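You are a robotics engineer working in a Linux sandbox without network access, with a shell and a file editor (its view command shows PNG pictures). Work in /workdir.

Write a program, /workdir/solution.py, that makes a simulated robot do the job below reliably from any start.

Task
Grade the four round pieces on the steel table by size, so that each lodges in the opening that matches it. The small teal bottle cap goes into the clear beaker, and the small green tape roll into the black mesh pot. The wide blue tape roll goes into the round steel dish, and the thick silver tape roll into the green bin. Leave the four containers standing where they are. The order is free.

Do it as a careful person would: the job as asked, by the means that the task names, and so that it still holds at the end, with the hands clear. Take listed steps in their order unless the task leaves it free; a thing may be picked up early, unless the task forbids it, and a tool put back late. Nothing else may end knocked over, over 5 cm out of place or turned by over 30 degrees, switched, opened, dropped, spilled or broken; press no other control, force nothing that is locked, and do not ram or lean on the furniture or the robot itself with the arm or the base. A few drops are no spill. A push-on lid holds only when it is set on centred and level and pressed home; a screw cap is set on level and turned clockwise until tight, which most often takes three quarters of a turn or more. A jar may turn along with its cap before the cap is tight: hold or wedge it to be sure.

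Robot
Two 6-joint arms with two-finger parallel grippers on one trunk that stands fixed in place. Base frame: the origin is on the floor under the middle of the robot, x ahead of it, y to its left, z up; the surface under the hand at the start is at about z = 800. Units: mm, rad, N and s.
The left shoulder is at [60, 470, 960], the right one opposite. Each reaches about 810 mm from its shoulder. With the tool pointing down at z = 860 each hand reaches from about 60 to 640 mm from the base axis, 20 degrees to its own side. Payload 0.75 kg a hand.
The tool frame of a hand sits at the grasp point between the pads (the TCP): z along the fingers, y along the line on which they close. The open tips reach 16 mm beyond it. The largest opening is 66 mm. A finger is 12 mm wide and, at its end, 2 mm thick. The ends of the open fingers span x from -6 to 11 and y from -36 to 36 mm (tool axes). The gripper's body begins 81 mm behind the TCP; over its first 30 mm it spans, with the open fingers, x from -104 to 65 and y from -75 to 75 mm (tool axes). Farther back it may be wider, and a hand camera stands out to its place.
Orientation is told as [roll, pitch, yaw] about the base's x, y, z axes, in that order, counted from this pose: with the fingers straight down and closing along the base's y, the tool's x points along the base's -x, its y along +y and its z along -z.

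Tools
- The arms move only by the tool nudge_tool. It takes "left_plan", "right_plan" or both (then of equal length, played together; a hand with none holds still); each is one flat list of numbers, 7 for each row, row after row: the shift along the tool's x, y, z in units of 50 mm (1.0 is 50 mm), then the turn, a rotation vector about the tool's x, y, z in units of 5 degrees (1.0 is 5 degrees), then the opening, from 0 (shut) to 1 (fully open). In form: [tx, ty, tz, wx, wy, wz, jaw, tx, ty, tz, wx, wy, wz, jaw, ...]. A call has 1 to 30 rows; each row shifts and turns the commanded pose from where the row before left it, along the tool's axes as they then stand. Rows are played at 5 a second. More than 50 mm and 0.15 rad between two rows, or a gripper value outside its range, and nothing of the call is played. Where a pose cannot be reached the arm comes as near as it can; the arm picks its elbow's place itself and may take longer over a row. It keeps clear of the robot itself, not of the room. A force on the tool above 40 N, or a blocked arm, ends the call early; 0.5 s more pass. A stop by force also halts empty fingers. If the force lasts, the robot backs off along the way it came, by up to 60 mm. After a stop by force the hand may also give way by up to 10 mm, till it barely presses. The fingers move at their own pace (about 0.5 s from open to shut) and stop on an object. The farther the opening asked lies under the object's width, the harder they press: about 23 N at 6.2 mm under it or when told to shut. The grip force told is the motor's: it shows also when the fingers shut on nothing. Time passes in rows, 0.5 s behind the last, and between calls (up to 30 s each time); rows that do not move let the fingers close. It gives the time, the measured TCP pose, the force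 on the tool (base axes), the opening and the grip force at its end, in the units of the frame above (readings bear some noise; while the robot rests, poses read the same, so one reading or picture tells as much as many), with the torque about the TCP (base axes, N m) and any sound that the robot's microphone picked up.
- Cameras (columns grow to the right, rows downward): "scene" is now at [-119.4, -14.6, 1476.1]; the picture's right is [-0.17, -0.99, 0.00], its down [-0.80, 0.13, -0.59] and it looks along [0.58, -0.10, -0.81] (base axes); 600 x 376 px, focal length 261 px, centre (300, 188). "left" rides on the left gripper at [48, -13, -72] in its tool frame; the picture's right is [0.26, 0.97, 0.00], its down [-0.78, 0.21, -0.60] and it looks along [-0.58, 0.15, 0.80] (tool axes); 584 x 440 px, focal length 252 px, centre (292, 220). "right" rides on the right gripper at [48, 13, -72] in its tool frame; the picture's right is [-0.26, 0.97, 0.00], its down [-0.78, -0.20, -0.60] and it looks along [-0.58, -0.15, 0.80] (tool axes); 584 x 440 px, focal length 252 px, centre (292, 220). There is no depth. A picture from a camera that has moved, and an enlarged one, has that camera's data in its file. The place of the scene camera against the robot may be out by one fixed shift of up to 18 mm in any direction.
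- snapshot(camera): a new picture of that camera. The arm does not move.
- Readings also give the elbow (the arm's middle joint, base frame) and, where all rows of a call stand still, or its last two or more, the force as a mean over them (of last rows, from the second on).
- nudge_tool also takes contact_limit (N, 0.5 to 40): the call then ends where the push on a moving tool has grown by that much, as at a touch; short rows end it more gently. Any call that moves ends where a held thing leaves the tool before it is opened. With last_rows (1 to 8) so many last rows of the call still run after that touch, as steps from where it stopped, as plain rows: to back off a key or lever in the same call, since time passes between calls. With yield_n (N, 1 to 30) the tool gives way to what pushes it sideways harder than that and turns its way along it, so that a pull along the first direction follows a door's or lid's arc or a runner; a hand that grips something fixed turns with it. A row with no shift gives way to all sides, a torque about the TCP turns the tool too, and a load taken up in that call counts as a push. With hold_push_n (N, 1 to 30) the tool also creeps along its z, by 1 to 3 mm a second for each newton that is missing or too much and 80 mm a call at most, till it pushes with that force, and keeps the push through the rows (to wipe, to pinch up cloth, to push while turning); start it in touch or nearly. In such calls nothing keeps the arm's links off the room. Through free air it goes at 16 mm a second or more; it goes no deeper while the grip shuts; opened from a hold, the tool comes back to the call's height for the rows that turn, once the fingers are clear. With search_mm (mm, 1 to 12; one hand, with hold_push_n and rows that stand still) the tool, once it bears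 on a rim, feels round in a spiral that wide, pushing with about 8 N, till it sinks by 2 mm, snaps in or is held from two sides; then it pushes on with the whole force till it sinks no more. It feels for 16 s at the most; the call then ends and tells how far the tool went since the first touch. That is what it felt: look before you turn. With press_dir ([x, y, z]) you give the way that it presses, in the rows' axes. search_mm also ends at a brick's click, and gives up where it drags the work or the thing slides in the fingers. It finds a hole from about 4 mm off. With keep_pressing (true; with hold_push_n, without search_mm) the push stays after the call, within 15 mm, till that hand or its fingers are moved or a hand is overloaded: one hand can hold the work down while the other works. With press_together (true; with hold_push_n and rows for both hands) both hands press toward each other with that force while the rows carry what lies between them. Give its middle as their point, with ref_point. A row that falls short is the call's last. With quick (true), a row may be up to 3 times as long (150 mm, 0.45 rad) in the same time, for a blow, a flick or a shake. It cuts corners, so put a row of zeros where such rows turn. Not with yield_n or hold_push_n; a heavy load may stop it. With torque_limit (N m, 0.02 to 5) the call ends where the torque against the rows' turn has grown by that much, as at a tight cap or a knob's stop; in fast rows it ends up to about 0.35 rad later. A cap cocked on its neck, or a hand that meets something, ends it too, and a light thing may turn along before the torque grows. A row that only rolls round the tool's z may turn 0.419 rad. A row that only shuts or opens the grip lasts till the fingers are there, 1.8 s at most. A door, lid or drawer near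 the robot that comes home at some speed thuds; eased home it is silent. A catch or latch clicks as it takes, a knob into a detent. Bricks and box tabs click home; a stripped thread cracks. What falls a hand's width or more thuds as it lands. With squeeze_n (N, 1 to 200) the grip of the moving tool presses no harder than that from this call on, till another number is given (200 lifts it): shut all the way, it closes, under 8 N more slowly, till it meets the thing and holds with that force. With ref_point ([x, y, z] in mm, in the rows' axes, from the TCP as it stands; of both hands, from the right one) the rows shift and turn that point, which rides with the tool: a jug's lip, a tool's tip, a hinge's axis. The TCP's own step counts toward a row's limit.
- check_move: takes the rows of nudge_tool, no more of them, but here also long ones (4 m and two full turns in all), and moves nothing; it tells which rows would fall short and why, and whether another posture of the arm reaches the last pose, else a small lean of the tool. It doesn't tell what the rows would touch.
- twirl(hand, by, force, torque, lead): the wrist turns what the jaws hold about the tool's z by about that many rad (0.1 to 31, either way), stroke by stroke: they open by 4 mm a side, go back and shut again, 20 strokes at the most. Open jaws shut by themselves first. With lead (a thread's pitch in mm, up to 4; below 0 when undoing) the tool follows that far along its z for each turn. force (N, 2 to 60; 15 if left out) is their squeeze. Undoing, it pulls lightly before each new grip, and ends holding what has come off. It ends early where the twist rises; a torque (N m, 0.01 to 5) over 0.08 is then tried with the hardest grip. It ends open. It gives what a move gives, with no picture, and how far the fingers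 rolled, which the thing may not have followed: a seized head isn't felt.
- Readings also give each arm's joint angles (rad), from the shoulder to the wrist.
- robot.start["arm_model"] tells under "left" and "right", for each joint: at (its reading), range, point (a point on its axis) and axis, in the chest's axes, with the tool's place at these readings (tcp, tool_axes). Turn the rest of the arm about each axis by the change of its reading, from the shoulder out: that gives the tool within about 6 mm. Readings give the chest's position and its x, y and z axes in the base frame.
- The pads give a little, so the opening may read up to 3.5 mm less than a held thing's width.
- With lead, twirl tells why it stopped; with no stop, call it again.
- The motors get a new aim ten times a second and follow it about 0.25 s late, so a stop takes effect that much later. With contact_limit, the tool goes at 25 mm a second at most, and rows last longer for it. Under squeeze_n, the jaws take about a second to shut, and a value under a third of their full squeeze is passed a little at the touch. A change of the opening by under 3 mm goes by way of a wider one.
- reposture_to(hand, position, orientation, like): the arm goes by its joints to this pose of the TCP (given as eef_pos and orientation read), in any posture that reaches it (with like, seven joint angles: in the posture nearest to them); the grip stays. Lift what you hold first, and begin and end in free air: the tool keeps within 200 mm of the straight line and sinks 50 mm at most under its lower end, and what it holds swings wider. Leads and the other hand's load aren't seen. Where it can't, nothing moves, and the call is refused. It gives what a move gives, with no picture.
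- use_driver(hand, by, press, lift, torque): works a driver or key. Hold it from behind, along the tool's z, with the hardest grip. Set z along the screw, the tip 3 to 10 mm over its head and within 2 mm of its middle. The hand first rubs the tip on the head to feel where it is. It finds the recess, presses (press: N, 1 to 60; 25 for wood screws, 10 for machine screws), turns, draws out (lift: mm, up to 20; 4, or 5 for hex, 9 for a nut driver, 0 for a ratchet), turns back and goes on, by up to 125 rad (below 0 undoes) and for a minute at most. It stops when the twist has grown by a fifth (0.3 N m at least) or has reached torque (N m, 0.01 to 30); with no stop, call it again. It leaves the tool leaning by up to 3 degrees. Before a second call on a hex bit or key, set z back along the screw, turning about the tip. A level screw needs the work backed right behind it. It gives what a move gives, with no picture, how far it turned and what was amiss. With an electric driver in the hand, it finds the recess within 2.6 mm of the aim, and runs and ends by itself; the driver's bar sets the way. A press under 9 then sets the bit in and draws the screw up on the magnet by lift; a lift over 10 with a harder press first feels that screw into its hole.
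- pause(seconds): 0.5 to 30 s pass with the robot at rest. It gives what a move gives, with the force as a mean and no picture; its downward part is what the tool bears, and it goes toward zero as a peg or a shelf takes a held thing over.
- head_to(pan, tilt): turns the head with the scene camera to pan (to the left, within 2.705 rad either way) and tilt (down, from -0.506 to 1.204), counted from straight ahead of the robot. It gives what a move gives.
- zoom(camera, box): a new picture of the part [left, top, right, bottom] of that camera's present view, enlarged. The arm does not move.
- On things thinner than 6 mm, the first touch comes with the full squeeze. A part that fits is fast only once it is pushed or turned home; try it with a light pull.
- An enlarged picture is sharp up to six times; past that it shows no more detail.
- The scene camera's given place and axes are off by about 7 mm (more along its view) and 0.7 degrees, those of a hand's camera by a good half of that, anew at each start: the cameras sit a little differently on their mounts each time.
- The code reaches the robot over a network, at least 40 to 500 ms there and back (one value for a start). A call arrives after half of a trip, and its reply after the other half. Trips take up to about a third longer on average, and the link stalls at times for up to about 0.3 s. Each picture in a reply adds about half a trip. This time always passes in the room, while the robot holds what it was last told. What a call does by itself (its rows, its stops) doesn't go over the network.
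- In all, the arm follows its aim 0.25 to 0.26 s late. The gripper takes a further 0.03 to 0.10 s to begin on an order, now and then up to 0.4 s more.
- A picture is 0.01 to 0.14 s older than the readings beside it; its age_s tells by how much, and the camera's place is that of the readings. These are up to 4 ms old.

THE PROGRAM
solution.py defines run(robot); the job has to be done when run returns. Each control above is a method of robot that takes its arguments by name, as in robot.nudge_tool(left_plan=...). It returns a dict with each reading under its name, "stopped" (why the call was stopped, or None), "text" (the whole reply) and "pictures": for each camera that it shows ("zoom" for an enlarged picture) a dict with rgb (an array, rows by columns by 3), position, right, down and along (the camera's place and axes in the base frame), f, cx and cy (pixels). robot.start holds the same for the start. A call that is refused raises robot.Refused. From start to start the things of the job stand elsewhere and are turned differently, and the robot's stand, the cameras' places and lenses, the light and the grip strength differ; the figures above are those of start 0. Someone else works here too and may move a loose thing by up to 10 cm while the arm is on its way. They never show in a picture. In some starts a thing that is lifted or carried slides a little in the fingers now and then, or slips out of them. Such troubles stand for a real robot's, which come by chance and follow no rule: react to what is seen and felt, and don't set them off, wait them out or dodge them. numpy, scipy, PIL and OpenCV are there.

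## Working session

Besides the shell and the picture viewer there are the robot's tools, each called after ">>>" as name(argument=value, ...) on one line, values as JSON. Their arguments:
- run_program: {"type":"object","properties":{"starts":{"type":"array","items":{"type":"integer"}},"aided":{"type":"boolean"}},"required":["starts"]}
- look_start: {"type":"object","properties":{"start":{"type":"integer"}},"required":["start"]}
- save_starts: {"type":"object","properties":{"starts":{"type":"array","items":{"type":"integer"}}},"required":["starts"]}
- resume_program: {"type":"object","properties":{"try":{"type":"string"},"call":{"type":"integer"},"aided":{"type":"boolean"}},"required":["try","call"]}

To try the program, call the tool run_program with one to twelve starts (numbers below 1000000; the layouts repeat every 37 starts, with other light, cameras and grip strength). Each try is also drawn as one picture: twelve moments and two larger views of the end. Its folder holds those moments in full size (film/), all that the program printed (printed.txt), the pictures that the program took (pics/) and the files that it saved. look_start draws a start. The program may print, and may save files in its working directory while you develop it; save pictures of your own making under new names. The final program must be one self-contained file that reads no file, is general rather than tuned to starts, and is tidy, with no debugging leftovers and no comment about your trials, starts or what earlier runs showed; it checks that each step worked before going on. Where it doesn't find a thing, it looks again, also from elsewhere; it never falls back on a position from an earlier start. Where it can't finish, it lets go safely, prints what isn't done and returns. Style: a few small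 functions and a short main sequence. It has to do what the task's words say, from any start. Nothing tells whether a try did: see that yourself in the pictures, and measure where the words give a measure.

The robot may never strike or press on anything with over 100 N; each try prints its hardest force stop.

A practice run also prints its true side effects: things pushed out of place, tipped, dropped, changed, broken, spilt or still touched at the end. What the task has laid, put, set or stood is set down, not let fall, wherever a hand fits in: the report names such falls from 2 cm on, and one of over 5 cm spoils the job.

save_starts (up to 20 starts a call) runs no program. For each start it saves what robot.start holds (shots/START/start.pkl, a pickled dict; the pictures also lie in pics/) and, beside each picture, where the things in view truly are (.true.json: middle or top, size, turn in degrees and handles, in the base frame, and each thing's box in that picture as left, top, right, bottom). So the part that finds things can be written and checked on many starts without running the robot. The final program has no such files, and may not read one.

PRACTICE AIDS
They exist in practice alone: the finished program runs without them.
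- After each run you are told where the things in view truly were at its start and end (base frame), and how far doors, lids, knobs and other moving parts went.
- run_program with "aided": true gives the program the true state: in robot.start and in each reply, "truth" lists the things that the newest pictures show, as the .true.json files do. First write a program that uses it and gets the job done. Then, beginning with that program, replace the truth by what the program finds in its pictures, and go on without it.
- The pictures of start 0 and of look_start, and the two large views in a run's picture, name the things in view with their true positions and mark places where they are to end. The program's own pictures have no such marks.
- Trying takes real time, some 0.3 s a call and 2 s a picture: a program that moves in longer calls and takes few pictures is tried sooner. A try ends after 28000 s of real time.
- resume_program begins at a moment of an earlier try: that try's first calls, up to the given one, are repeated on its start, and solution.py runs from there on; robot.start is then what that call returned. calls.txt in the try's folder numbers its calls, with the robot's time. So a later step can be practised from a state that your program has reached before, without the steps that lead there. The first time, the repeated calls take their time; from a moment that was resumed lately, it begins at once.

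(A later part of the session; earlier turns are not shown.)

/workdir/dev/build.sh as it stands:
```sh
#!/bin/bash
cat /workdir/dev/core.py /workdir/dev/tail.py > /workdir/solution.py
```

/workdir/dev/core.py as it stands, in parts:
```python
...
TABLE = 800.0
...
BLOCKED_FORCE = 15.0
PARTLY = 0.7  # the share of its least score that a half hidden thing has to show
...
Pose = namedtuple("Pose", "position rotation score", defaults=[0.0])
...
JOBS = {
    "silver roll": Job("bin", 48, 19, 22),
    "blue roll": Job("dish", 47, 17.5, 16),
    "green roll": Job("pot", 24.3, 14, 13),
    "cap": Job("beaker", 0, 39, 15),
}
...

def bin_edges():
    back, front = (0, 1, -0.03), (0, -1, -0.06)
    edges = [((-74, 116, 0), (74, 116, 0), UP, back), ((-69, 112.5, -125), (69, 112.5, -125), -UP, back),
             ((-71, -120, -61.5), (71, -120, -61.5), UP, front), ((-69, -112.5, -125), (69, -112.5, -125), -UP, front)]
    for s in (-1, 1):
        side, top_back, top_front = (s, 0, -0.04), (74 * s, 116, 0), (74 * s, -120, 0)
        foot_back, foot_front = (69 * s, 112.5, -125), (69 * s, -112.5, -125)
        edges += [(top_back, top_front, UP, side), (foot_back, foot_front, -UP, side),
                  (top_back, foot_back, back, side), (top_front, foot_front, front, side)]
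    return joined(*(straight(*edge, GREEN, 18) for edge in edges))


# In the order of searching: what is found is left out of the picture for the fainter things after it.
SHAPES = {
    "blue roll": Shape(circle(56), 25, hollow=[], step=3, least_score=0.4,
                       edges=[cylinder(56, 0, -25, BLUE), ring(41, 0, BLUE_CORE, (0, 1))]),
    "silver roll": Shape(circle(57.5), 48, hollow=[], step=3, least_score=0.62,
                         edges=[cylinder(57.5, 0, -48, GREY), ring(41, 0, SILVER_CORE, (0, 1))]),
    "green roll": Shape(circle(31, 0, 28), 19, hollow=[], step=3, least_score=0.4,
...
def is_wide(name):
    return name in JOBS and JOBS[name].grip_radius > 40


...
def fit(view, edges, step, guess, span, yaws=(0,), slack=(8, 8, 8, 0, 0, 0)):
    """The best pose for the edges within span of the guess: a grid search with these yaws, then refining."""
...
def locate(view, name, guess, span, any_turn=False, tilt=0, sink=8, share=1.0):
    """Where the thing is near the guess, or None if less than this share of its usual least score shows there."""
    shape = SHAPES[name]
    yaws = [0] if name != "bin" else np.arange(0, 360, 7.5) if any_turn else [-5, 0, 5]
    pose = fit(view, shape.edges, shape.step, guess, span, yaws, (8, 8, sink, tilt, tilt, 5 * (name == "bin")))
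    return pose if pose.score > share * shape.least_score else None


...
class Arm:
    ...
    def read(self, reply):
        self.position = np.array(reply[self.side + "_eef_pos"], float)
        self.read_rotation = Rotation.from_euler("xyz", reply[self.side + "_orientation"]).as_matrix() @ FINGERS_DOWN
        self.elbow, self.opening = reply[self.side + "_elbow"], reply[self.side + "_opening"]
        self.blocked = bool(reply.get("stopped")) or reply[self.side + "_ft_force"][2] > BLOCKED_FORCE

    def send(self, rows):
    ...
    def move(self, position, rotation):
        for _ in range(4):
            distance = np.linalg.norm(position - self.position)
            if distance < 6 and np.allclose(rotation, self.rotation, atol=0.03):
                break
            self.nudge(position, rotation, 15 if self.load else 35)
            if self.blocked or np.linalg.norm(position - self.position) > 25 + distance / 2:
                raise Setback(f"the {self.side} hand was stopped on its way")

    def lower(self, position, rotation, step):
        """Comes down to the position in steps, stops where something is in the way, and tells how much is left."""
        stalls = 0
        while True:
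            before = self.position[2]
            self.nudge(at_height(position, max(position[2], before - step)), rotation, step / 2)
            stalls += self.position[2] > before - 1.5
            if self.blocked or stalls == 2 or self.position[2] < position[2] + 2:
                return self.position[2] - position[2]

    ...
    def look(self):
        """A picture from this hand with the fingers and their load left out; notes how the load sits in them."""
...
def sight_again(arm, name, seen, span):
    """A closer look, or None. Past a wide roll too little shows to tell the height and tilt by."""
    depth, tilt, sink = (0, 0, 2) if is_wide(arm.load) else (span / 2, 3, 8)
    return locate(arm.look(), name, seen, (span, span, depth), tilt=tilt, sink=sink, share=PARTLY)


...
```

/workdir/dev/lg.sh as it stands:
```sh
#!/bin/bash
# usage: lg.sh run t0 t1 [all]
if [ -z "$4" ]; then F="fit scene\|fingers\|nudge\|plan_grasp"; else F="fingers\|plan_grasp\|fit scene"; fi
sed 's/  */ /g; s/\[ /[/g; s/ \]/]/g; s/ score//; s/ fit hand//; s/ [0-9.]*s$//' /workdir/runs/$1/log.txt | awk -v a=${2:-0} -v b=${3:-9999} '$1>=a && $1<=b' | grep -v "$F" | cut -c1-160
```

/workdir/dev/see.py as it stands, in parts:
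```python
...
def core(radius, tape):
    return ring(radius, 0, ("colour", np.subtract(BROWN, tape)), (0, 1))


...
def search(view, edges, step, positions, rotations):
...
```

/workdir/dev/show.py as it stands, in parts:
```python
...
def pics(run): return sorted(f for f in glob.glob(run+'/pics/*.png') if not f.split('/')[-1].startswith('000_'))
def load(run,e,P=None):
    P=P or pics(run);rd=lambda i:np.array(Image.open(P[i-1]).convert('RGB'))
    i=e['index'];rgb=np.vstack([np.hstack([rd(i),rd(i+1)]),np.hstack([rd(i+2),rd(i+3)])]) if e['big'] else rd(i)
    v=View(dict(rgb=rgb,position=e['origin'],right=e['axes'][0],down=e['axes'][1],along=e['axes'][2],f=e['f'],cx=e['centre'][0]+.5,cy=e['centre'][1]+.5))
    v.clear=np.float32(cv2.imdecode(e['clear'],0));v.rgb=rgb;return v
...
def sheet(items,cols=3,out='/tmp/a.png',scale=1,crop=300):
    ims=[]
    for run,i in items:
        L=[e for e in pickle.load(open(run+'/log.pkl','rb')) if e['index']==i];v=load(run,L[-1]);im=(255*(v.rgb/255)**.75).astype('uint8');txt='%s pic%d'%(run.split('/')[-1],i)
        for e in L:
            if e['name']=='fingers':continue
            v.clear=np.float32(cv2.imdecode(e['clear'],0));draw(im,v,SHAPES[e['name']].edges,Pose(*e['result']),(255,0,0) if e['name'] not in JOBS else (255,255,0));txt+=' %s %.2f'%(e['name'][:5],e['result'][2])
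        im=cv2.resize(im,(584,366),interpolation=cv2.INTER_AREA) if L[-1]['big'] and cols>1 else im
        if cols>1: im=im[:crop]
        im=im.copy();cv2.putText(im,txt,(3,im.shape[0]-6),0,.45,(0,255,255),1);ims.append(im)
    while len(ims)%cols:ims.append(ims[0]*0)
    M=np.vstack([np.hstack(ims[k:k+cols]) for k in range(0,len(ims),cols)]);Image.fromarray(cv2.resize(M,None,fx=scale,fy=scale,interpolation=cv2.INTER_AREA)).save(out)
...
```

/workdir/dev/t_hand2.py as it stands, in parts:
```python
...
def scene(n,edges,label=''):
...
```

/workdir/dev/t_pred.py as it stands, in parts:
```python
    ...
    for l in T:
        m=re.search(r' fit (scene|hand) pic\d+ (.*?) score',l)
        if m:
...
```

>>> run_program(starts=[128,185,186,187,188,189,190,191,192,193,194,195], aided=true)

```text
start 128: the program ran to its end; ended at 288 s after 188 calls; force stops 0; side effects: none; picture: runs/023_start128/film.png
truly, at the start (base frame, mm): lid middle [300.0, -57.0, 812.0], turned -90.0 degrees; lab beaker middle [525.0, -141.0, 847.0], turned -106.0 degrees; insulating tape middle [301.0, -142.0, 809.0], turned 14.0 degrees; pen pot middle [443.0, -26.0, 849.0], turned -57.0 degrees; masking tape middle [288.0, 92.0, 812.0], turned 13.0 degrees; steel parts dish middle [464.0, 227.0, 821.0], turned 89.0 degrees; duct tape middle [298.0, -421.0, 824.0], turned 17.0 degrees; green parts bin middle [543.0, -482.0, 862.0], turned 7.0 degrees
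truly, at the end (base frame, mm): lab beaker middle [525.0, -142.0, 847.0], turned -106.0 degrees; insulating tape middle [445.0, -24.0, 813.0], turned -88.0 degrees; pen pot middle [444.0, -27.0, 849.0], turned -58.0 degrees; masking tape middle [465.0, 232.0, 826.0], turned 42.0 degrees; steel parts dish middle [464.0, 227.0, 821.0], turned 89.0 degrees; duct tape middle [552.0, -517.0, 828.0], turned 12.0 degrees; green parts bin middle [543.0, -482.0, 862.0], turned 7.0 degrees
Setback: the silver roll is no longer under the hand.
clock 288 real 630 calls 188

start 185: the program ran to its end; ended at 313 s after 206 calls; force stops 0; side effects: none; picture: runs/023_start185/film.png
truly, at the start (base frame, mm): lid middle [400.0, -81.0, 812.0], turned -90.0 degrees; lab beaker middle [506.0, -71.0, 847.0], turned 103.0 degrees; insulating tape middle [406.0, -177.0, 809.0], turned 131.0 degrees; pen pot middle [606.0, -190.0, 849.0], turned 35.0 degrees; masking tape middle [395.0, 94.0, 812.0], turned 62.0 degrees; steel parts dish middle [593.0, 181.0, 821.0], turned 38.0 degrees; duct tape middle [416.0, -307.0, 824.0], turned 14.0 degrees; green parts bin middle [655.0, -456.0, 862.0], turned -27.0 degrees
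truly, at the end (base frame, mm): lab beaker middle [506.0, -70.0, 847.0], turned 103.0 degrees; insulating tape middle [606.0, -189.0, 813.0], turned 33.0 degrees; pen pot middle [605.0, -190.0, 849.0], turned 34.0 degrees; masking tape middle [593.0, 183.0, 826.0], turned 68.0 degrees; steel parts dish middle [592.0, 181.0, 821.0], turned 38.0 degrees; duct tape middle [659.0, -465.0, 828.0], turned -35.0 degrees; green parts bin middle [655.0, -456.0, 862.0], turned -27.0 degrees
Setback: the silver roll is no longer under the hand.
Setback: the right hand was stopped on its way.
Setback: the right hand was stopped on its way.
clock 313 real 668 calls 206

start 186: the program ran to its end; ended at 260 s after 178 calls; force stops 0; side effects: none; picture: runs/023_start186/film.png
truly, at the start (base frame, mm): lid middle [400.0, 10.0, 812.0], turned -90.0 degrees; lab beaker middle [591.0, 22.0, 847.0], turned -61.0 degrees; insulating tape middle [411.0, -223.0, 809.0], turned -121.0 degrees; pen pot middle [507.0, -96.0, 849.0], turned 175.0 degrees; masking tape middle [410.0, 134.0, 812.0], turned -92.0 degrees; steel parts dish middle [635.0, 227.0, 821.0], turned 23.0 degrees; duct tape middle [382.0, -411.0, 824.0], turned -43.0 degrees; green parts bin middle [615.0, -391.0, 862.0], turned 169.0 degrees
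truly, at the end (base frame, mm): lid middle [601.0, 14.0, 816.0], turned -74.0 degrees; lab beaker middle [591.0, 21.0, 847.0], turned -61.0 degrees; insulating tape middle [506.0, -94.0, 813.0], turned -171.0 degrees; pen pot middle [507.0, -97.0, 849.0], turned 175.0 degrees; masking tape middle [637.0, 230.0, 826.0], turned -83.0 degrees; steel parts dish middle [635.0, 227.0, 821.0], turned 23.0 degrees; duct tape middle [626.0, -396.0, 828.0], turned -60.0 degrees; green parts bin middle [615.0, -391.0, 862.0], turned 169.0 degrees
clock 259 real 536 calls 178

start 187: the program ran to its end; ended at 262 s after 176 calls; force stops 0; side effects: none; picture: runs/023_start187/film.png
truly, at the start (base frame, mm): lid middle [350.0, 39.0, 812.0], turned -90.0 degrees; lab beaker middle [562.0, 58.0, 847.0], turned 171.0 degrees; insulating tape middle [381.0, -165.0, 809.0], turned -63.0 degrees; pen pot middle [514.0, -60.0, 849.0], turned -64.0 degrees; masking tape middle [336.0, 280.0, 812.0], turned 129.0 degrees; steel parts dish middle [542.0, 250.0, 821.0], turned -60.0 degrees; duct tape middle [354.0, -299.0, 824.0], turned -85.0 degrees; green parts bin middle [611.0, -336.0, 862.0], turned -177.0 degrees
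truly, at the end (base frame, mm): lid middle [564.0, 52.0, 816.0], turned -69.0 degrees; lab beaker middle [560.0, 55.0, 847.0], turned 171.0 degrees; insulating tape middle [518.0, -57.0, 813.0], turned -139.0 degrees; pen pot middle [515.0, -58.0, 849.0], turned -64.0 degrees; masking tape middle [542.0, 249.0, 826.0], turned 96.0 degrees; steel parts dish middle [541.0, 249.0, 821.0], turned -60.0 degrees; duct tape middle [595.0, -349.0, 828.0], turned -92.0 degrees; green parts bin middle [602.0, -337.0, 862.0], turned -177.0 degrees
clock 262 real 580 calls 176

start 188: the program ran to its end; ended at 257 s after 163 calls; force stops 0; side effects: none; picture: runs/023_start188/film.png
truly, at the start (base frame, mm): lid middle [350.0, -71.0, 812.0], turned -90.0 degrees; lab beaker middle [456.0, -78.0, 847.0], turned 141.0 degrees; insulating tape middle [370.0, -212.0, 809.0], turned 137.0 degrees; pen pot middle [540.0, -195.0, 849.0], turned 1.0 degrees; masking tape middle [348.0, 115.0, 812.0], turned 63.0 degrees; steel parts dish middle [566.0, 177.0, 821.0], turned -18.0 degrees; duct tape middle [336.0, -518.0, 824.0], turned 1.0 degrees; green parts bin middle [571.0, -346.0, 862.0], turned -102.0 degrees
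truly, at the end (base frame, mm): lab beaker middle [456.0, -77.0, 847.0], turned 141.0 degrees; insulating tape middle [542.0, -191.0, 813.0], turned 96.0 degrees; pen pot middle [541.0, -194.0, 849.0], turned 1.0 degrees; masking tape middle [568.0, 180.0, 826.0], turned 88.0 degrees; steel parts dish middle [566.0, 177.0, 821.0], turned -18.0 degrees; duct tape middle [569.0, -347.0, 828.0], turned 89.0 degrees; green parts bin middle [571.0, -346.0, 862.0], turned -102.0 degrees
clock 256 real 531 calls 163

start 189: the program ran to its end; ended at 355 s after 203 calls; force stops 0; side effects: none; picture: runs/023_start189/film.png
truly, at the start (base frame, mm): lid middle [300.0, 22.0, 812.0], turned -90.0 degrees; lab beaker middle [419.0, 77.0, 847.0], turned -4.0 degrees; insulating tape middle [319.0, -75.0, 809.0], turned -133.0 degrees; pen pot middle [510.0, -62.0, 849.0], turned 93.0 degrees; masking tape middle [326.0, 309.0, 812.0], turned -71.0 degrees; steel parts dish middle [562.0, 115.0, 821.0], turned -13.0 degrees; duct tape middle [285.0, -336.0, 824.0], turned 70.0 degrees; green parts bin middle [531.0, -388.0, 862.0], turned 76.0 degrees
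truly, at the end (base frame, mm): lid middle [430.0, 68.0, 816.0], turned -77.0 degrees; lab beaker middle [426.0, 71.0, 847.0], turned -4.0 degrees; insulating tape middle [511.0, -60.0, 813.0], turned 141.0 degrees; pen pot middle [508.0, -61.0, 849.0], turned 94.0 degrees; masking tape middle [564.0, 115.0, 826.0], turned -137.0 degrees; steel parts dish middle [562.0, 115.0, 821.0], turned -13.0 degrees; duct tape middle [534.0, -390.0, 828.0], turned 112.0 degrees; green parts bin middle [531.0, -388.0, 862.0], turned 76.0 degrees
Setback: the silver roll is no longer under the hand.
clock 353 real 690 calls 203

start 190: the program ran to its end; ended at 276 s after 197 calls; force stops 0; side effects: none; picture: runs/023_start190/film.png
truly, at the start (base frame, mm): lid middle [350.0, 97.0, 812.0], turned -90.0 degrees; lab beaker middle [480.0, -29.0, 847.0], turned 113.0 degrees; insulating tape middle [347.0, -58.0, 809.0], turned -163.0 degrees; pen pot middle [590.0, 5.0, 849.0], turned 6.0 degrees; masking tape middle [341.0, 253.0, 812.0], turned -168.0 degrees; steel parts dish middle [586.0, 249.0, 821.0], turned -88.0 degrees; duct tape middle [347.0, -259.0, 824.0], turned -43.0 degrees; green parts bin middle [521.0, -254.0, 862.0], turned -1.0 degrees
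truly, at the end (base frame, mm): lid middle [485.0, -33.0, 816.0], turned -88.0 degrees; lab beaker middle [479.0, -29.0, 847.0], turned 113.0 degrees; insulating tape middle [591.0, 9.0, 813.0], turned 159.0 degrees; pen pot middle [590.0, 7.0, 849.0], turned 6.0 degrees; masking tape middle [584.0, 255.0, 826.0], turned -152.0 degrees; steel parts dish middle [586.0, 249.0, 821.0], turned -88.0 degrees; duct tape middle [526.0, -287.0, 828.0], turned -96.0 degrees; green parts bin middle [521.0, -254.0, 862.0], turned -1.0 degrees
Setback: the blue roll is no longer under the hand.
clock 276 real 615 calls 197

start 191: the program ran to its end; ended at 383 s after 192 calls; force stops 0; side effects: none; picture: runs/023_start191/film.png
truly, at the start (base frame, mm): lid middle [350.0, -87.0, 812.0], turned -90.0 degrees; lab beaker middle [597.0, -63.0, 847.0], turned -2.0 degrees; insulating tape middle [350.0, -165.0, 809.0], turned 107.0 degrees; pen pot middle [524.0, -280.0, 849.0], turned 102.0 degrees; masking tape middle [323.0, 48.0, 812.0], turned -173.0 degrees; steel parts dish middle [542.0, 115.0, 821.0], turned -174.0 degrees; duct tape middle [339.0, -333.0, 824.0], turned 51.0 degrees; green parts bin middle [573.0, -498.0, 862.0], turned 99.0 degrees
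truly, at the end (base frame, mm): lab beaker middle [596.0, -62.0, 847.0], turned -3.0 degrees; insulating tape middle [525.0, -278.0, 813.0], turned 8.0 degrees; pen pot middle [524.0, -279.0, 849.0], turned 102.0 degrees; masking tape middle [543.0, 117.0, 826.0], turned -150.0 degrees; steel parts dish middle [542.0, 115.0, 821.0], turned -174.0 degrees; duct tape middle [572.0, -495.0, 828.0], turned 107.0 degrees; green parts bin middle [573.0, -498.0, 862.0], turned 99.0 degrees
Setback: the green roll is no longer under the hand.
clock 380 real 720 calls 192

start 192: the program ran to its end; ended at 290 s after 189 calls; force stops 0; side effects: none; picture: runs/023_start192/film.png
truly, at the start (base frame, mm): lid middle [350.0, 22.0, 812.0], turned -90.0 degrees; lab beaker middle [460.0, 78.0, 847.0], turned 82.0 degrees; insulating tape middle [319.0, -95.0, 809.0], turned 68.0 degrees; pen pot middle [552.0, -65.0, 849.0], turned 174.0 degrees; masking tape middle [389.0, 241.0, 812.0], turned -161.0 degrees; steel parts dish middle [633.0, 187.0, 821.0], turned 84.0 degrees; duct tape middle [330.0, -386.0, 824.0], turned -103.0 degrees; green parts bin middle [629.0, -350.0, 862.0], turned 63.0 degrees
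truly, at the end (base frame, mm): lid middle [464.0, 74.0, 816.0], turned -74.0 degrees; lab beaker middle [460.0, 78.0, 847.0], turned 82.0 degrees; insulating tape middle [554.0, -57.0, 813.0], turned -35.0 degrees; pen pot middle [552.0, -60.0, 849.0], turned 172.0 degrees; masking tape middle [632.0, 187.0, 826.0], turned 164.0 degrees; steel parts dish middle [632.0, 187.0, 821.0], turned 84.0 degrees; duct tape middle [633.0, -349.0, 828.0], turned -92.0 degrees; green parts bin middle [629.0, -350.0, 862.0], turned 63.0 degrees
Setback: the silver roll is no longer under the hand.
clock 290 real 620 calls 189

start 193: the program ran to its end; ended at 310 s after 194 calls; force stops 0; side effects: none; picture: runs/023_start193/film.png
truly, at the start (base frame, mm): lid middle [350.0, 30.0, 812.0], turned -90.0 degrees; lab beaker middle [467.0, 51.0, 847.0], turned -93.0 degrees; insulating tape middle [345.0, -131.0, 809.0], turned -145.0 degrees; pen pot middle [544.0, -57.0, 849.0], turned 102.0 degrees; masking tape middle [326.0, 196.0, 812.0], turned -137.0 degrees; steel parts dish middle [620.0, 176.0, 821.0], turned 73.0 degrees; duct tape middle [329.0, -248.0, 824.0], turned -1.0 degrees; green parts bin middle [509.0, -405.0, 862.0], turned -179.0 degrees
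truly, at the end (base frame, mm): lid middle [471.0, 39.0, 816.0], turned -80.0 degrees; lab beaker middle [466.0, 49.0, 847.0], turned -94.0 degrees; insulating tape middle [541.0, -45.0, 813.0], turned 119.0 degrees; pen pot middle [542.0, -43.0, 849.0], turned 99.0 degrees; masking tape middle [618.0, 174.0, 826.0], turned -146.0 degrees; steel parts dish middle [619.0, 175.0, 821.0], turned 73.0 degrees; duct tape middle [513.0, -443.0, 828.0], turned -44.0 degrees; green parts bin middle [509.0, -405.0, 862.0], turned -179.0 degrees
Setback: the blue roll is no longer under the hand.
clock 309 real 621 calls 194

start 194: the program ran to its end; ended at 247 s after 173 calls; force stops 0; side effects: none; picture: runs/023_start194/film.png
truly, at the start (base frame, mm): lid middle [350.0, 161.0, 812.0], turned -90.0 degrees; lab beaker middle [470.0, 173.0, 847.0], turned -90.0 degrees; insulating tape middle [357.0, -19.0, 809.0], turned -46.0 degrees; pen pot middle [477.0, 75.0, 849.0], turned 2.0 degrees; masking tape middle [335.0, 301.0, 812.0], turned 98.0 degrees; steel parts dish middle [499.0, 312.0, 821.0], turned -85.0 degrees; duct tape middle [324.0, -185.0, 824.0], turned 24.0 degrees; green parts bin middle [516.0, -168.0, 862.0], turned 10.0 degrees
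truly, at the end (base frame, mm): lid middle [473.0, 168.0, 816.0], turned -80.0 degrees; lab beaker middle [469.0, 173.0, 847.0], turned -90.0 degrees; insulating tape middle [481.0, 71.0, 813.0], turned 43.0 degrees; pen pot middle [479.0, 72.0, 849.0], turned 3.0 degrees; masking tape middle [498.0, 314.0, 826.0], turned 112.0 degrees; steel parts dish middle [499.0, 312.0, 821.0], turned -85.0 degrees; duct tape middle [542.0, -201.0, 828.0], turned 2.0 degrees; green parts bin middle [524.0, -170.0, 862.0], turned 13.0 degrees
clock 247 real 546 calls 173

start 195: the program ran to its end; ended at 401 s after 219 calls; force stops 0; side effects: none; picture: runs/023_start195/film.png
truly, at the start (base frame, mm): lid middle [350.0, -1.0, 812.0], turned -90.0 degrees; lab beaker middle [596.0, 20.0, 847.0], turned -32.0 degrees; insulating tape middle [340.0, -111.0, 809.0], turned 126.0 degrees; pen pot middle [452.0, -31.0, 849.0], turned -106.0 degrees; masking tape middle [422.0, 140.0, 812.0], turned 145.0 degrees; steel parts dish middle [621.0, 255.0, 821.0], turned 5.0 degrees; duct tape middle [373.0, -446.0, 824.0], turned -172.0 degrees; green parts bin middle [624.0, -350.0, 862.0], turned -89.0 degrees
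truly, at the end (base frame, mm): lid middle [604.0, 12.0, 816.0], turned -58.0 degrees; lab beaker middle [591.0, 14.0, 847.0], turned -29.0 degrees; insulating tape middle [454.0, -31.0, 813.0], turned 23.0 degrees; pen pot middle [453.0, -30.0, 849.0], turned -107.0 degrees; masking tape middle [623.0, 256.0, 826.0], turned 156.0 degrees; steel parts dish middle [621.0, 255.0, 821.0], turned 5.0 degrees; duct tape middle [624.0, -349.0, 828.0], turned -92.0 degrees; green parts bin middle [624.0, -350.0, 862.0], turned -89.0 degrees
Setback: the silver roll slipped out of the fingers.
Setback: the silver roll is no longer under the hand.
clock 399 real 791 calls 219
```

```bash
cd /workdir; for s in 128 185 186 187 188 189 190 191 192 193 194 195; do grep -h "CHECK bin" runs/023_start$s/log.txt | sed 's/  */ /g; s/\[ /[/g; s/ \]/]/g' | sed "s/.*want/$s want/" | cut -c1-150; done; grep -n "SETBACK\|Setback" runs/023_start185/log.txt; bash dev/lg.sh 023_start185 20 75 all | cut -c1-140
```

```text
128 want [7.7 -34.3 -94.3] believed [9.1 -34.1 36.1] ERROR [-0.1 -0.9 -0.1]
185 want [-7.9 -15.6 -69.2] believed [-7.2 -14.1 58.] ERROR [-1.8 2.1 3.]
186 want [0. 0. -74.] believed [0.4 -1.8 60.6] ERROR [7.6 -5.2 -3.6]
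187 want [0.9 -17.5 -71.] believed [1.7 -17.9 56.4] ERROR [-18.7 -3.1 -3.4]
188 want [0. 0. -90.] believed [0.1 -0.5 39.2] ERROR [-0.1 -1.5 -2.2]
189 want [0. 0. -90.] believed [-1.9 -1.2 33.1] ERROR [-0.1 -1.8 -0.1]
190 want [-0.8 -35. -95.1] believed [-2.1 -37. 33.3] ERROR [6.1 2. -0.3]
191 want [0. 0. -90.] believed [0.8 -2.3 36.6] ERROR [-0.8 1.3 0.4]
192 want [1.4 2.8 -86.3] believed [-0.3 3.4 43.1] ERROR [1.3 -1.4 1.9]
193 want [3.7 -35. -94.7] believed [3.9 -34.9 33.3] ERROR [2.1 -2.1 -2.3]
194 want [6.2 -34.4 -77.8] believed [1.5 -35.4 44.8] ERROR [17.5 1.4 -0.8]
195 want [-0. 3.2 -90.] believed [0.5 1.5 29.] ERROR [0.5 0.5 0.]
37: 31.6 #17 SETBACK home_in the silver roll is no longer under the hand
38: 31.6 #17 SETBACK pick the silver roll is no longer under the hand
56: 50.3 #25 SETBACK first_sight the right hand was stopped on its way
74: 67.0 #33 SETBACK first_sight the right hand was stopped on its way
 20.6 #8 nudge r 9 [477.5 -462. 1180.8] [0.5 -19. 2.5] F [-14.3 0.6 -13.] open 66.1 grip 0.1 
 20.6 #9 pic5 bin 0.60 [654. -450.2 922.6] moved [22.7 -7.9 -2.4] vs true [-1. 5.8 -2.4]
 20.6 #9 shift [29.8 -11.5 2.5] skew [-2.6 -1.7 2.5] mount [2.5 -1.6 -2.]
 20.6 #9 first_sight silver roll
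 23.4 #10 nudge r 9 [422.6 -330.3 993.9] [2.1 -1.3 21.3] F [2.9 -0.2 6.] open 66.1 grip 0.1 
 24.3 #11 nudge r 2 [424.3 -326.2 981.7] [2.8 1. 21.3] F [-15.2 -6.8 -5.3] open 66.1 grip 0.1 
 24.3 #12 pic6 silver roll 0.84 [418. -309. 850.1] moved [-7.6 1.5 -0.4] vs true [2. -2. 2.1]
 24.3 #12 pic6 silver roll 0.47 [373.9 -299.1 860.3] moved [-51.7 11.5 0.3] vs true [-42.1 7.9 12.3]
 24.3 #12 shift [22.8 -10.6 1.9] skew [-2.9 -1.8 2.5] mount [2. -1.3 -1.]
 24.3 #12 pick silver roll
 24.3 #12 plan right 35.7 lean 10.0
 27.9 #13 nudge r 3 [398.8 -264.3 982.4] [2.9 -7.4 21.1] F [15. 8.1 2.7] open 47.1 grip 0.1 
 27.9 #13 home_in silver roll
 29.3 #14 nudge r 4 [402.2 -263.5 942.9] [2.4 -7.9 21.2] F [2.2 2.2 6.7] open 47.1 grip 0.1 
 30.6 #15 nudge r 4 [401. -266.9 901.2] [2.4 -8.2 20.9] F [1.9 2.2 6.3] open 47.1 grip 0.1 
 31.6 #16 nudge r 2 [400. -266.7 897.4] [3. -7.7 20.8] F [0.7 1.1 5.7] open 47.1 grip 0.1 
 31.6 #17 pic7 silver roll 0.05 [415.5 -306.7 848.9] moved [-3.1 3. -1.1] vs true [-12.5 71.3 0.9]
 31.6 #17 SETBACK home_in the silver roll is no longer under the hand
 31.6 #17 SETBACK pick the silver roll is no longer under the hand
 33.4 #18 nudge r 4 [402. -265.4 981.5] [3.1 -8.2 21.] F [0.2 -1.4 -9.2] open 47.1 grip 0.1 
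 35.8 #19 nudge r 9 [218.3 -401.3 1120.9] [1.7 3.1 -1.9] F [-0.1 2.2 -9.4] open 66.1 grip 0.0 
 35.8 #19 survey
 35.8 #23 plan right 34.4 lean 0.0
 35.8 #23 first_sight bin
 49.4 #24 nudge r 10 [498.8 -474.2 1181.6] [2.3 -16. -2.] F [-19. 1.9 -17.] open 66.1 grip 0.1 
 50.3 #25 nudge r 2 [500.7 -471.3 1186.1] [3.2 -17.9 -1.9] F [22. 0.7 16.6] open 66.1 grip 0.1 
 50.3 #25 SETBACK first_sight the right hand was stopped on its way
 52.9 #26 nudge r 10 [223.3 -398.9 1121.9] [2.7 -0.2 -2.4] F [9.3 2.6 7.] open 66.1 grip 0.2 
 53.9 #27 nudge r 2 [219.6 -398.4 1118.3] [2.1 2.9 -2.4] F [-7.1 -0.2 -10.7] open 66.1 grip 0.1 
 53.9 #27 survey
 53.9 #31 plan right 34.3 lean 0.0
 53.9 #31 first_sight bin
 66.0 #32 nudge r 10 [499. -472.5 1183.2] [2.1 -16.4 -1.6] F [-18.8 1.4 -17.5] open 66.1 grip 0.1 
 67.0 #33 nudge r 2 [500.6 -471.9 1186.4] [3.2 -17.8 -1.9] F [22.8 0.6 17.3] open 66.1 grip 0.0 
 67.0 #33 SETBACK first_sight the right hand was stopped on its way
 69.5 #34 nudge r 10 [220.2 -399.6 1121.] [2.7 -0.2 -2.5] F [9.3 2.6 8.3] open 66.1 grip 0.1 
 70.5 #35 nudge r 2 [219.4 -398.4 1119.5] [2.2 3. -2.4] F [-7. -0.9 -11.5] open 66.1 grip 0.0 
 70.5 #35 survey
 70.5 #39 plan right 33.4 lean 5.0
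 70.5 #39 first_sight bin
```

```bash
cd /workdir; bash dev/lg.sh 023_start187 15 68 all | grep -v "pic.*silver" | tail -32| cut -c1-140; echo; bash dev/lg.sh 023_start194 15 68 all | grep -v "pic.*silver" | tail -26| cut -c1-140
```

```text
 31.1 #15 nudge r 4 [338.5 -252.9 901.6] [0.4 0.9 30.7] F [0.9 2.1 6.6] open 47.1 grip 0.0 
 32.1 #16 nudge r 2 [338.2 -251.8 893.6] [0.3 1.1 30.9] F [2.7 1.3 6.1] open 47.1 grip 0.1 
 33.8 #18 nudge r 2 [334. -252.5 877.6] [0.2 0.9 31.] F [1.7 0.1 6.] open 47.1 grip 0.0 
 33.8 #19 homed silver roll goal [333.6 -253.1 842.3] off [-0.9 -0.8 -34.7]
 35.7 #20 nudge r 4 [333.4 -252.7 864.8] [0.1 0.9 31.] F [2.5 0.8 5.9] open 47.1 grip 0.1 
 37.1 #21 nudge r 4 [333.1 -252.1 852.4] [0.3 0.7 31.] F [1.7 2.3 5.9] open 47.1 grip 0.1 
 38.4 #22 nudge r 3 [334.1 -253.5 842.4] [0.3 0.9 30.9] F [3.4 2.6 6.3] open 47.1 grip 0.0 
 39.8 #23 nudge r 3 [333.9 -253.9 841.1] [0.1 0.9 30.5] F [5.4 2.9 9.] open 18.3 grip 20.3 
 39.8 #23 place
 39.8 #23 carry
 43.2 #24 nudge r 13 [333.9 -252.9 1003.9] [0.2 0.9 31.] F [-0.4 0.2 -10.9] open 18.2 grip 19.9 
 47.8 #25 nudge r 20 [597.6 -317.1 1029.2] [16.6 -17.5 11.3] F [-24.9 -3.9 -10.7] open 18.2 grip 19.8 
 47.8 #25 home_in bin
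 48.8 #26 nudge r 2 [597.5 -316.1 1028.7] [17.1 -17.3 11.2] F [14.6 1.9 -1.3] open 18.2 grip 20.0 
 48.8 #27 pic9 bin 0.27 [617.6 -337.6 925.9] moved [8. -1.9 0.6] vs true [6.6 -1.6 0.9]
 50.5 #28 nudge r 2 [595.3 -315.8 1012.1] [17.2 -17.9 11.7] F [27.4 4.3 2.] open 18.2 grip 20.0 
 50.5 #29 pic10 bin 0.28 [602.4 -338.4 925.1] moved [-7.2 -2.7 -0.2] vs true [-8.6 -2.4 0.1]
 52.1 #30 nudge r 2 [587.8 -317.4 1010.4] [17.1 -17.7 11.5] F [26.3 4.6 2.4] open 18.2 grip 20.2 
 52.1 #31 pic11 bin 0.28 [598.3 -339.3 924.8] moved [-4.1 -1. -0.4] vs true [-12.7 -3.3 -0.2]
 53.9 #32 nudge r 2 [582.8 -318.5 1009.9] [17.1 -18.4 11.5] F [15.2 2.6 -2.9] open 18.2 grip 19.8 
 53.9 #33 pic12 bin 0.29 [592.6 -338.8 924.9] moved [-5.7 0.5 0.1] vs true [-18.4 -2.8 -0.1]
 55.6 #34 nudge r 2 [578.6 -319.4 1010.] [17. -18.2 11.4] F [26.2 4.3 1.2] open 18.2 grip 20.2 
 55.6 #35 pic13 bin 0.27 [589. -339.8 924.8] moved [-3.6 -1.1 -0.1] vs true [-22. -3.8 -0.2]
 55.6 #35 homed bin goal [578. -318.9 882.4] off [-0.8 0.4 -127.4]
 55.6 #35 CHECK bin grip [2.2 -46.6 -7.] want [0.9 -17.5 -71.] believed [1.7 -17.9 56.4] ERROR [-18.7 -3.1 -3.4]
 58.7 #40 nudge r 4 [577.7 -320.2 1000.6] [16.8 -18.3 11.7] F [16.7 2.1 0.] open 18.2 grip 19.4 
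 60.1 #41 nudge r 4 [578.4 -319.1 988.8] [16.9 -17.9 11.4] F [3.1 -0.6 5.4] open 18.2 grip 20.2 
 61.6 #42 nudge r 4 [577.8 -317.5 977.1] [17.1 -18. 11.6] F [2.7 -0.1 3.3] open 18.2 grip 19.7 
 63.0 #43 nudge r 4 [578.9 -318.3 966.4] [17.4 -18.4 11.8] F [4.1 1.8 4.9] open 18.2 grip 20.6 
 64.5 #44 nudge r 4 [578.3 -320. 954.5] [17. -18. 11.2] F [4.5 0.4 4.9] open 18.2 grip 20.2 
 65.9 #45 nudge r 4 [578.3 -320.2 942.3] [16.8 -18. 11.4] F [3.6 0.3 4.4] open 18.2 grip 19.7 
 67.3 #46 nudge r 4 [577.6 -318.3 930.3] [16.9 -17.7 11.7] F [5. -0.5 4.6] open 18.2 grip 20.3 

 38.0 #23 carry
 41.1 #24 nudge r 12 [297.7 -149.1 1000.7] [-0.2 3. 47.7] F [0.2 0.9 -11.8] open 17.3 grip 23.0 
 42.1 #25 nudge r 2 [296.9 -150.6 1008.] [-0.3 2.7 47.4] F [0.3 0.5 -12.1] open 17.3 grip 21.6 
 45.9 #26 nudge r 16 [507.9 -165.9 1029.3] [15. -9.2 18.] F [-24.5 -11.9 -12.1] open 17.3 grip 22.2 
 45.9 #26 home_in bin
 46.9 #27 nudge r 2 [509.8 -163.5 1029.4] [15.9 -8.6 17.9] F [-24.3 -12.7 -12.2] open 17.3 grip 21.7 
 46.9 #28 pic9 bin 0.33 [528.5 -169.3 925.8] moved [11.5 -1.3 -0.] vs true [12.5 -1.3 0.8]
 48.5 #29 nudge r 2 [518.1 -167.5 1012.2] [15.9 -8. 18.2] F [3.8 2.4 4.4] open 17.3 grip 21.9 
 48.5 #30 pic10 bin 0.32 [532. -169. 925.6] moved [3.5 0.3 -0.2] vs true [16. -1. 0.6]
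 50.1 #31 nudge r 2 [521.1 -167.2 1005.4] [15.8 -7.9 18.1] F [-11.2 -5.4 -2.5] open 17.3 grip 22.0 
 50.1 #32 pic11 bin 0.31 [535.8 -168.1 925.] moved [3.8 0.8 -0.6] vs true [19.8 -0.1 0.]
 51.6 #33 nudge r 2 [528.4 -164.2 1010.6] [16.2 -9.6 18.] F [-26.3 -12.8 -12.1] open 17.3 grip 22.1 
 52.6 #34 nudge r 2 [528.3 -165.2 1009.2] [16.1 -9.2 18.] F [-14.2 -7. -6.5] open 17.3 grip 22.6 
 52.6 #35 pic12 bin 0.30 [532.8 -168.4 923.8] moved [-3. -0.3 -1.2] vs true [16.8 -0.4 -1.2]
 54.1 #36 nudge r 2 [522. -165.6 999.6] [15.7 -7.4 18.4] F [28.5 14.7 5.] open 17.3 grip 22.4 
 54.1 #37 pic13 bin 0.30 [535.7 -167.2 923.7] moved [2.9 1.2 -0.2] vs true [19.7 0.8 -1.3]
 54.1 #37 homed bin goal [526.9 -164.9 876.2] off [4.3 0.7 -122.5]
 54.1 #37 CHECK bin grip [3. -46.6 -6.] want [6.2 -34.4 -77.8] believed [1.5 -35.4 44.8] ERROR [17.5 1.4 -0.8]
 57.0 #42 nudge r 4 [524.3 -164.6 986.1] [15.8 -8.2 18.1] F [28.2 14.7 3.1] open 17.3 grip 22.1 
 58.4 #43 nudge r 4 [526.9 -163.5 978.8] [15.8 -9.2 18.3] F [6.1 3.9 5.9] open 17.3 grip 22.4 
 59.8 #44 nudge r 4 [529. -168. 967.1] [15.9 -9. 17.8] F [3.4 2.5 5.3] open 17.3 grip 22.3 
 61.3 #45 nudge r 4 [524.9 -165. 953.5] [15.7 -8.3 18.3] F [5.7 2.5 4.7] open 17.3 grip 22.5 
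 62.7 #46 nudge r 4 [526.2 -163.3 942.6] [16. -8.7 18.5] F [3.7 2.7 4.5] open 17.3 grip 22.3 
 64.1 #47 nudge r 4 [526.9 -163.9 931.] [16. -8.6 18.3] F [3.5 1.4 5.] open 17.3 grip 22.0 
 65.5 #48 nudge r 4 [527.4 -165.2 918.6] [15.9 -8.5 18.] F [3.1 2.5 4.3] open 17.3 grip 22.3 
 66.9 #49 nudge r 4 [527.8 -165.3 907.2] [15.9 -8.5 18.] F [3. 2.6 5.1] open 17.3 grip 22.2 
```

```bash
cd /workdir/dev; python3 - <<'E'
from show import *
sheet([('/workdir/runs/023_start187',10),('/workdir/runs/023_start187',13),('/workdir/runs/023_start194',9),('/workdir/runs/023_start194',13)],2,crop=330,scale=1.1)
E
```

```text
(no output)
```

View /tmp/a.png

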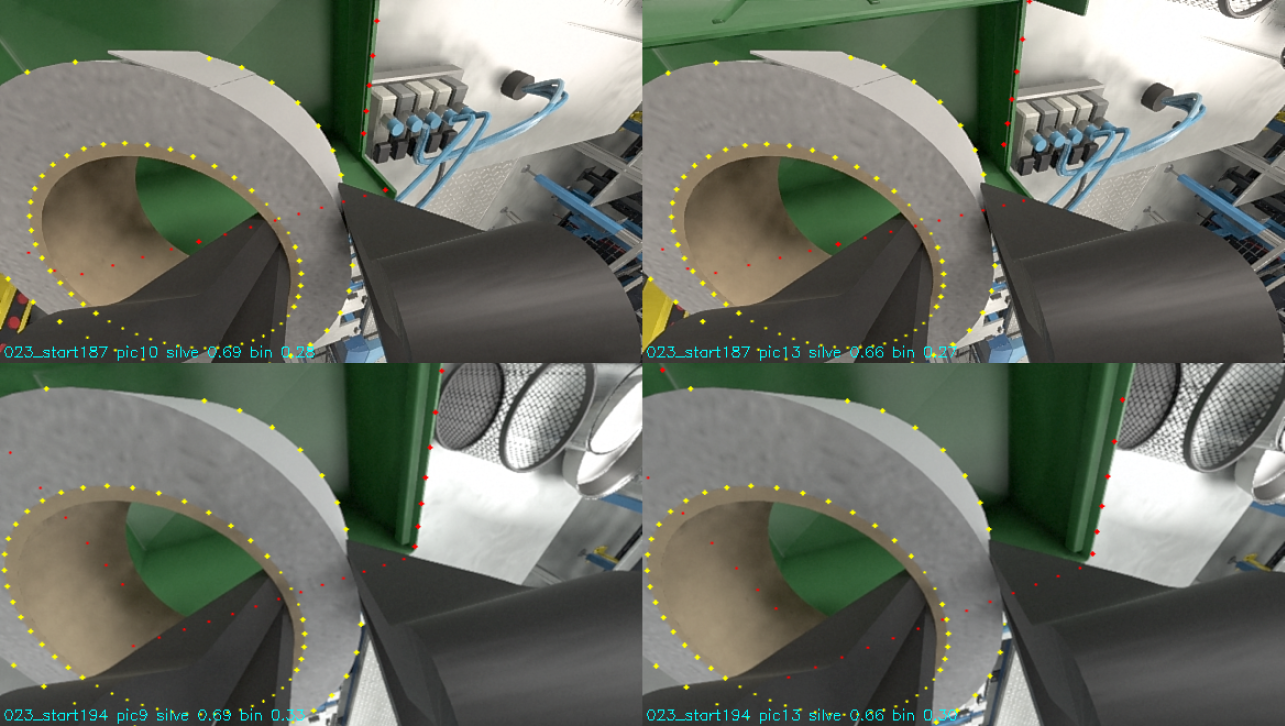

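```bash
cd /workdir/dev; cat > t_binclose.py <<'E'
import glob,pickle,re,sys,time
import core
from core import *
from show import load,pics
np.set_printoptions(precision=1,suppress=True,linewidth=150)
def vec(s): return np.array([float(x) for x in s.split()])
NAME=sys.argv[1];PIECE=[p for p in JOBS if JOBS[p].container==NAME][0]
cases=[]
for run in sorted(glob.glob('../runs/02[013]_start*')):
    L=pickle.load(open(run+'/log.pkl','rb')); T=open(run+'/log.txt').read().split('\n');P=pics(run)
    it=iter(L);es=[];scene={};mode=None
    for l in T:
        m=re.search(r'(home_in|first_sight) (.*)',l)
        if m and 'SETBACK' not in l: mode=m.groups();es=[]
        m=re.search(r' fit (scene|hand) pic\d+ (.*?) score',l)
        if m:
            e=next(it);n=e['name'];p=e['result'][0]
            if m.group(1)=='scene':
                if e['span'][0]>200:
                    ray=p-e['origin']; scene[n]=e['origin']+ray*(TABLE+SHAPES[n].height-e['origin'][2])/ray[2]
            elif mode==('home_in',PIECE) and n==PIECE: piece=p
            elif n==NAME and e['slack'][2]==2:
                es.append(e)
                last=p if e['result'][2]>.7*SHAPES[n].least_score else e['guess'][0]
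        m=re.search(r'CHECK %s .*ERROR \[(.*?)\]'%NAME,l)
        if m:
            ideal=last-vec(m.group(1));via=scene[NAME]+piece-scene[PIECE]
            if np.linalg.norm(via-ideal)<30: cases.append((run,ideal,via,es,P))
print(len(cases),'via',np.array([c[2]-c[1] for c in cases]).std(0),abs(np.array([c[2]-c[1] for c in cases])).max(0))
src=open('core.py').read()
def edges(sp):
    g=dict(core.__dict__);i=src.index('def bin_edges');j=src.index('# In the order of')
    exec(src[i:j].replace('GREEN, 18','GREEN, %g'%sp),g);return [g['bin_edges']()]
V=[(18,9,8,21),(18,9,4,12),(18,9,3,12),(18,9,4,1),(18,9,3,1),(9,9,4,12),(9,9,4,1),(9,9,3,1),(6,9,3,1)]
E={v[0]:edges(v[0]) for v in V};errs={v:[] for v in V}
for run,ideal,via,es,P in cases:
    R=es[0]['guess'][1]
    a=np.array([1,1,1])
    for e in es[1:]:
        v=load(run,e,P)
        for k in V:
            sp,step,sl,s=k
            r=fit(v,E[sp],step,Pose(via,R),(s,s,0),[0],(sl,sl,1,0,0,2))
            errs[k].append(((r.position if r.score>.25 else via)-ideal)@R)
for k in V:
    e=np.array(errs[k]);print(k,'rms',np.sqrt((e**2).mean(0)),'max',abs(e).max(0),'n>7:',(abs(e[:,0])>7).sum(),len(e))
e=np.array([(c[2]-c[1])@c[3][0]['guess'][1] for c in cases for _ in c[3][1:]]);print('via only rms',np.sqrt((e**2).mean(0)),'max',abs(e).max(0),'n>7:',(abs(e[:,0])>7).sum())
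E
time timeout 550 python3 -u t_binclose.py bin
```

```text
37 via [4.4 5.1 1.3] [11.  11.8  3. ]
(18, 9, 8, 21) rms [5.4 3.2 1.6] max [20.2  8.2  3.3] n>7: 10 61
(18, 9, 4, 12) rms [4.5 3.2 1.7] max [17.9  9.6  3.8] n>7: 8 61
(18, 9, 3, 12) rms [4.8 3.3 1.7] max [18.3  9.9  3.9] n>7: 9 61
(18, 9, 4, 1) rms [3.5 3.4 1.7] max [ 9.7 10.1  3.8] n>7: 5 61
(18, 9, 3, 1) rms [3.6 4.  1.7] max [ 9.8 11.1  3.9] n>7: 5 61
(9, 9, 4, 12) rms [4.1 3.5 1.7] max [17.  10.1  4.4] n>7: 6 61
(9, 9, 4, 1) rms [3.5 3.4 1.8] max [13.  10.1  4.4] n>7: 5 61
(9, 9, 3, 1) rms [3.4 3.9 1.8] max [12.  11.1  4.2] n>7: 5 61
(6, 9, 3, 1) rms [3.3 3.8 1.7] max [10.  11.1  4.1] n>7: 5 61
via only rms [4.5 4.9 1.5] max [ 9.8 11.1  3. ] n>7: 7
real	0m21.292s
user	0m20.902s
sys	0m0.252s
```

```bash
cd /workdir; python3 - <<'E'
p='dev/core.py'; s=open(p).read()
def rep(old,new):
    global s
    assert s.count(old)==1,(s.count(old),old); s=s.replace(old,new)
rep('''        self.blocked = bool(reply.get("stopped")) or reply[self.side + "_ft_force"][2] > BLOCKED_FORCE
''','''        self.stopped, self.push = bool(reply.get("stopped")), reply[self.side + "_ft_force"][2]
''')
rep('''            if self.blocked or np.linalg.norm(position - self.position) > 25 + distance / 2:
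''','''            if self.stopped or np.linalg.norm(position - self.position) > 25 + distance / 2:
''')
rep('''            if self.blocked or stalls == 2 or self.position[2] < position[2] + 2:
''','''            if self.stopped or self.push > BLOCKED_FORCE or stalls == 2 or self.position[2] < position[2] + 2:
''')
rep('''    """A closer look, or None. Past a wide roll too little shows to tell the height and tilt by."""
    depth, tilt, sink = (0, 0, 2) if is_wide(arm.load) else (span / 2, 3, 8)
    return locate(arm.look(), name, seen, (span, span, depth), tilt=tilt, sink=sink, share=PARTLY)
''','''    """A closer look, or None. Past a wide roll too little shows to tell a height or tilt by, or where the bin is."""
    view = arm.look()
    if name == "bin":
        return None
    depth, tilt, sink = (0, 0, 2) if is_wide(arm.load) else (span / 2, 3, 8)
    return locate(view, name, seen, (span, span, depth), tilt=tilt, sink=sink, share=PARTLY)
''')
open(p,'w').write(s)
E
bash dev/build.sh
cat > dev/t_force.py <<'E'
import glob,re,numpy as np
out=[]
for run in sorted(glob.glob('/workdir/runs/02[013]_start*')):
    mode=None;prev={}
    for l in open(run+'/log.txt'):
        m=re.search(r'#\d+ (home_in|let_go|carry|survey|first_sight|put_back|look_for|SETBACK|pick|place)',l)
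        if m: mode=m.group(1)
        m=re.search(r'nudge (\w) \d+ \[(.*?)\] \[(.*?)\] F \[(.*?)\]',l)
        if m:
            p=np.array(m.group(2).split(),float);F=np.array(m.group(4).split(),float)
            if mode=='home_in' and F[2]>11: out.append((F[2],run[-12:],l.split()[0],p.round(),(p-prev[m.group(1)]).round()))
            prev[m.group(1)]=p
for o in sorted(out,key=lambda o:-o[0])[:25]: print(*o)
E
python3 dev/t_force.py
```

```text
19.8 020_start118 63.6 [ 591. -313.  858.] [ 1.  0. -2.]
17.2 021_start128 47.8 [ 570. -430.  952.] [ 2. -1. -4.]
12.8 021_start128 133.1 [ 549. -433.  852.] [ 0.  0. -1.]
12.1 021_start128 132.2 [ 548. -433.  852.] [ 1.  0. -5.]
11.4 021_start123 35.4 [ 250. -295.  841.] [-0.  0. -0.]
11.2 020_start114 38.4 [ 347. -471.  842.] [-0.  0. -1.]
11.1 021_start127 208.6 [690.  92. 864.] [ 1. -1. -0.]
11.1 021_start129 245.8 [351. 109. 825.] [ 0.  1. -1.]
```

```bash
cd /workdir; f() { t=$(grep "CHECK $2" runs/$1/log.txt | tail -1 | awk '{print $1}'); bash dev/lg.sh $1 $(echo "$t-0.1" | bc) $(echo "$t+24" | bc) all | grep -v "homed\|pic.*green\|pic.* cap" | cut -c1-140 | head -$3; echo; }; f 023_start193 pot 15; f 023_start189 beaker 15; f 023_start195 beaker 15
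```

```text
bash: bc: command not found
bash: bc: command not found
bash: bc: command not found
bash: bc: command not found
bash: bc: command not found
bash: bc: command not found
```

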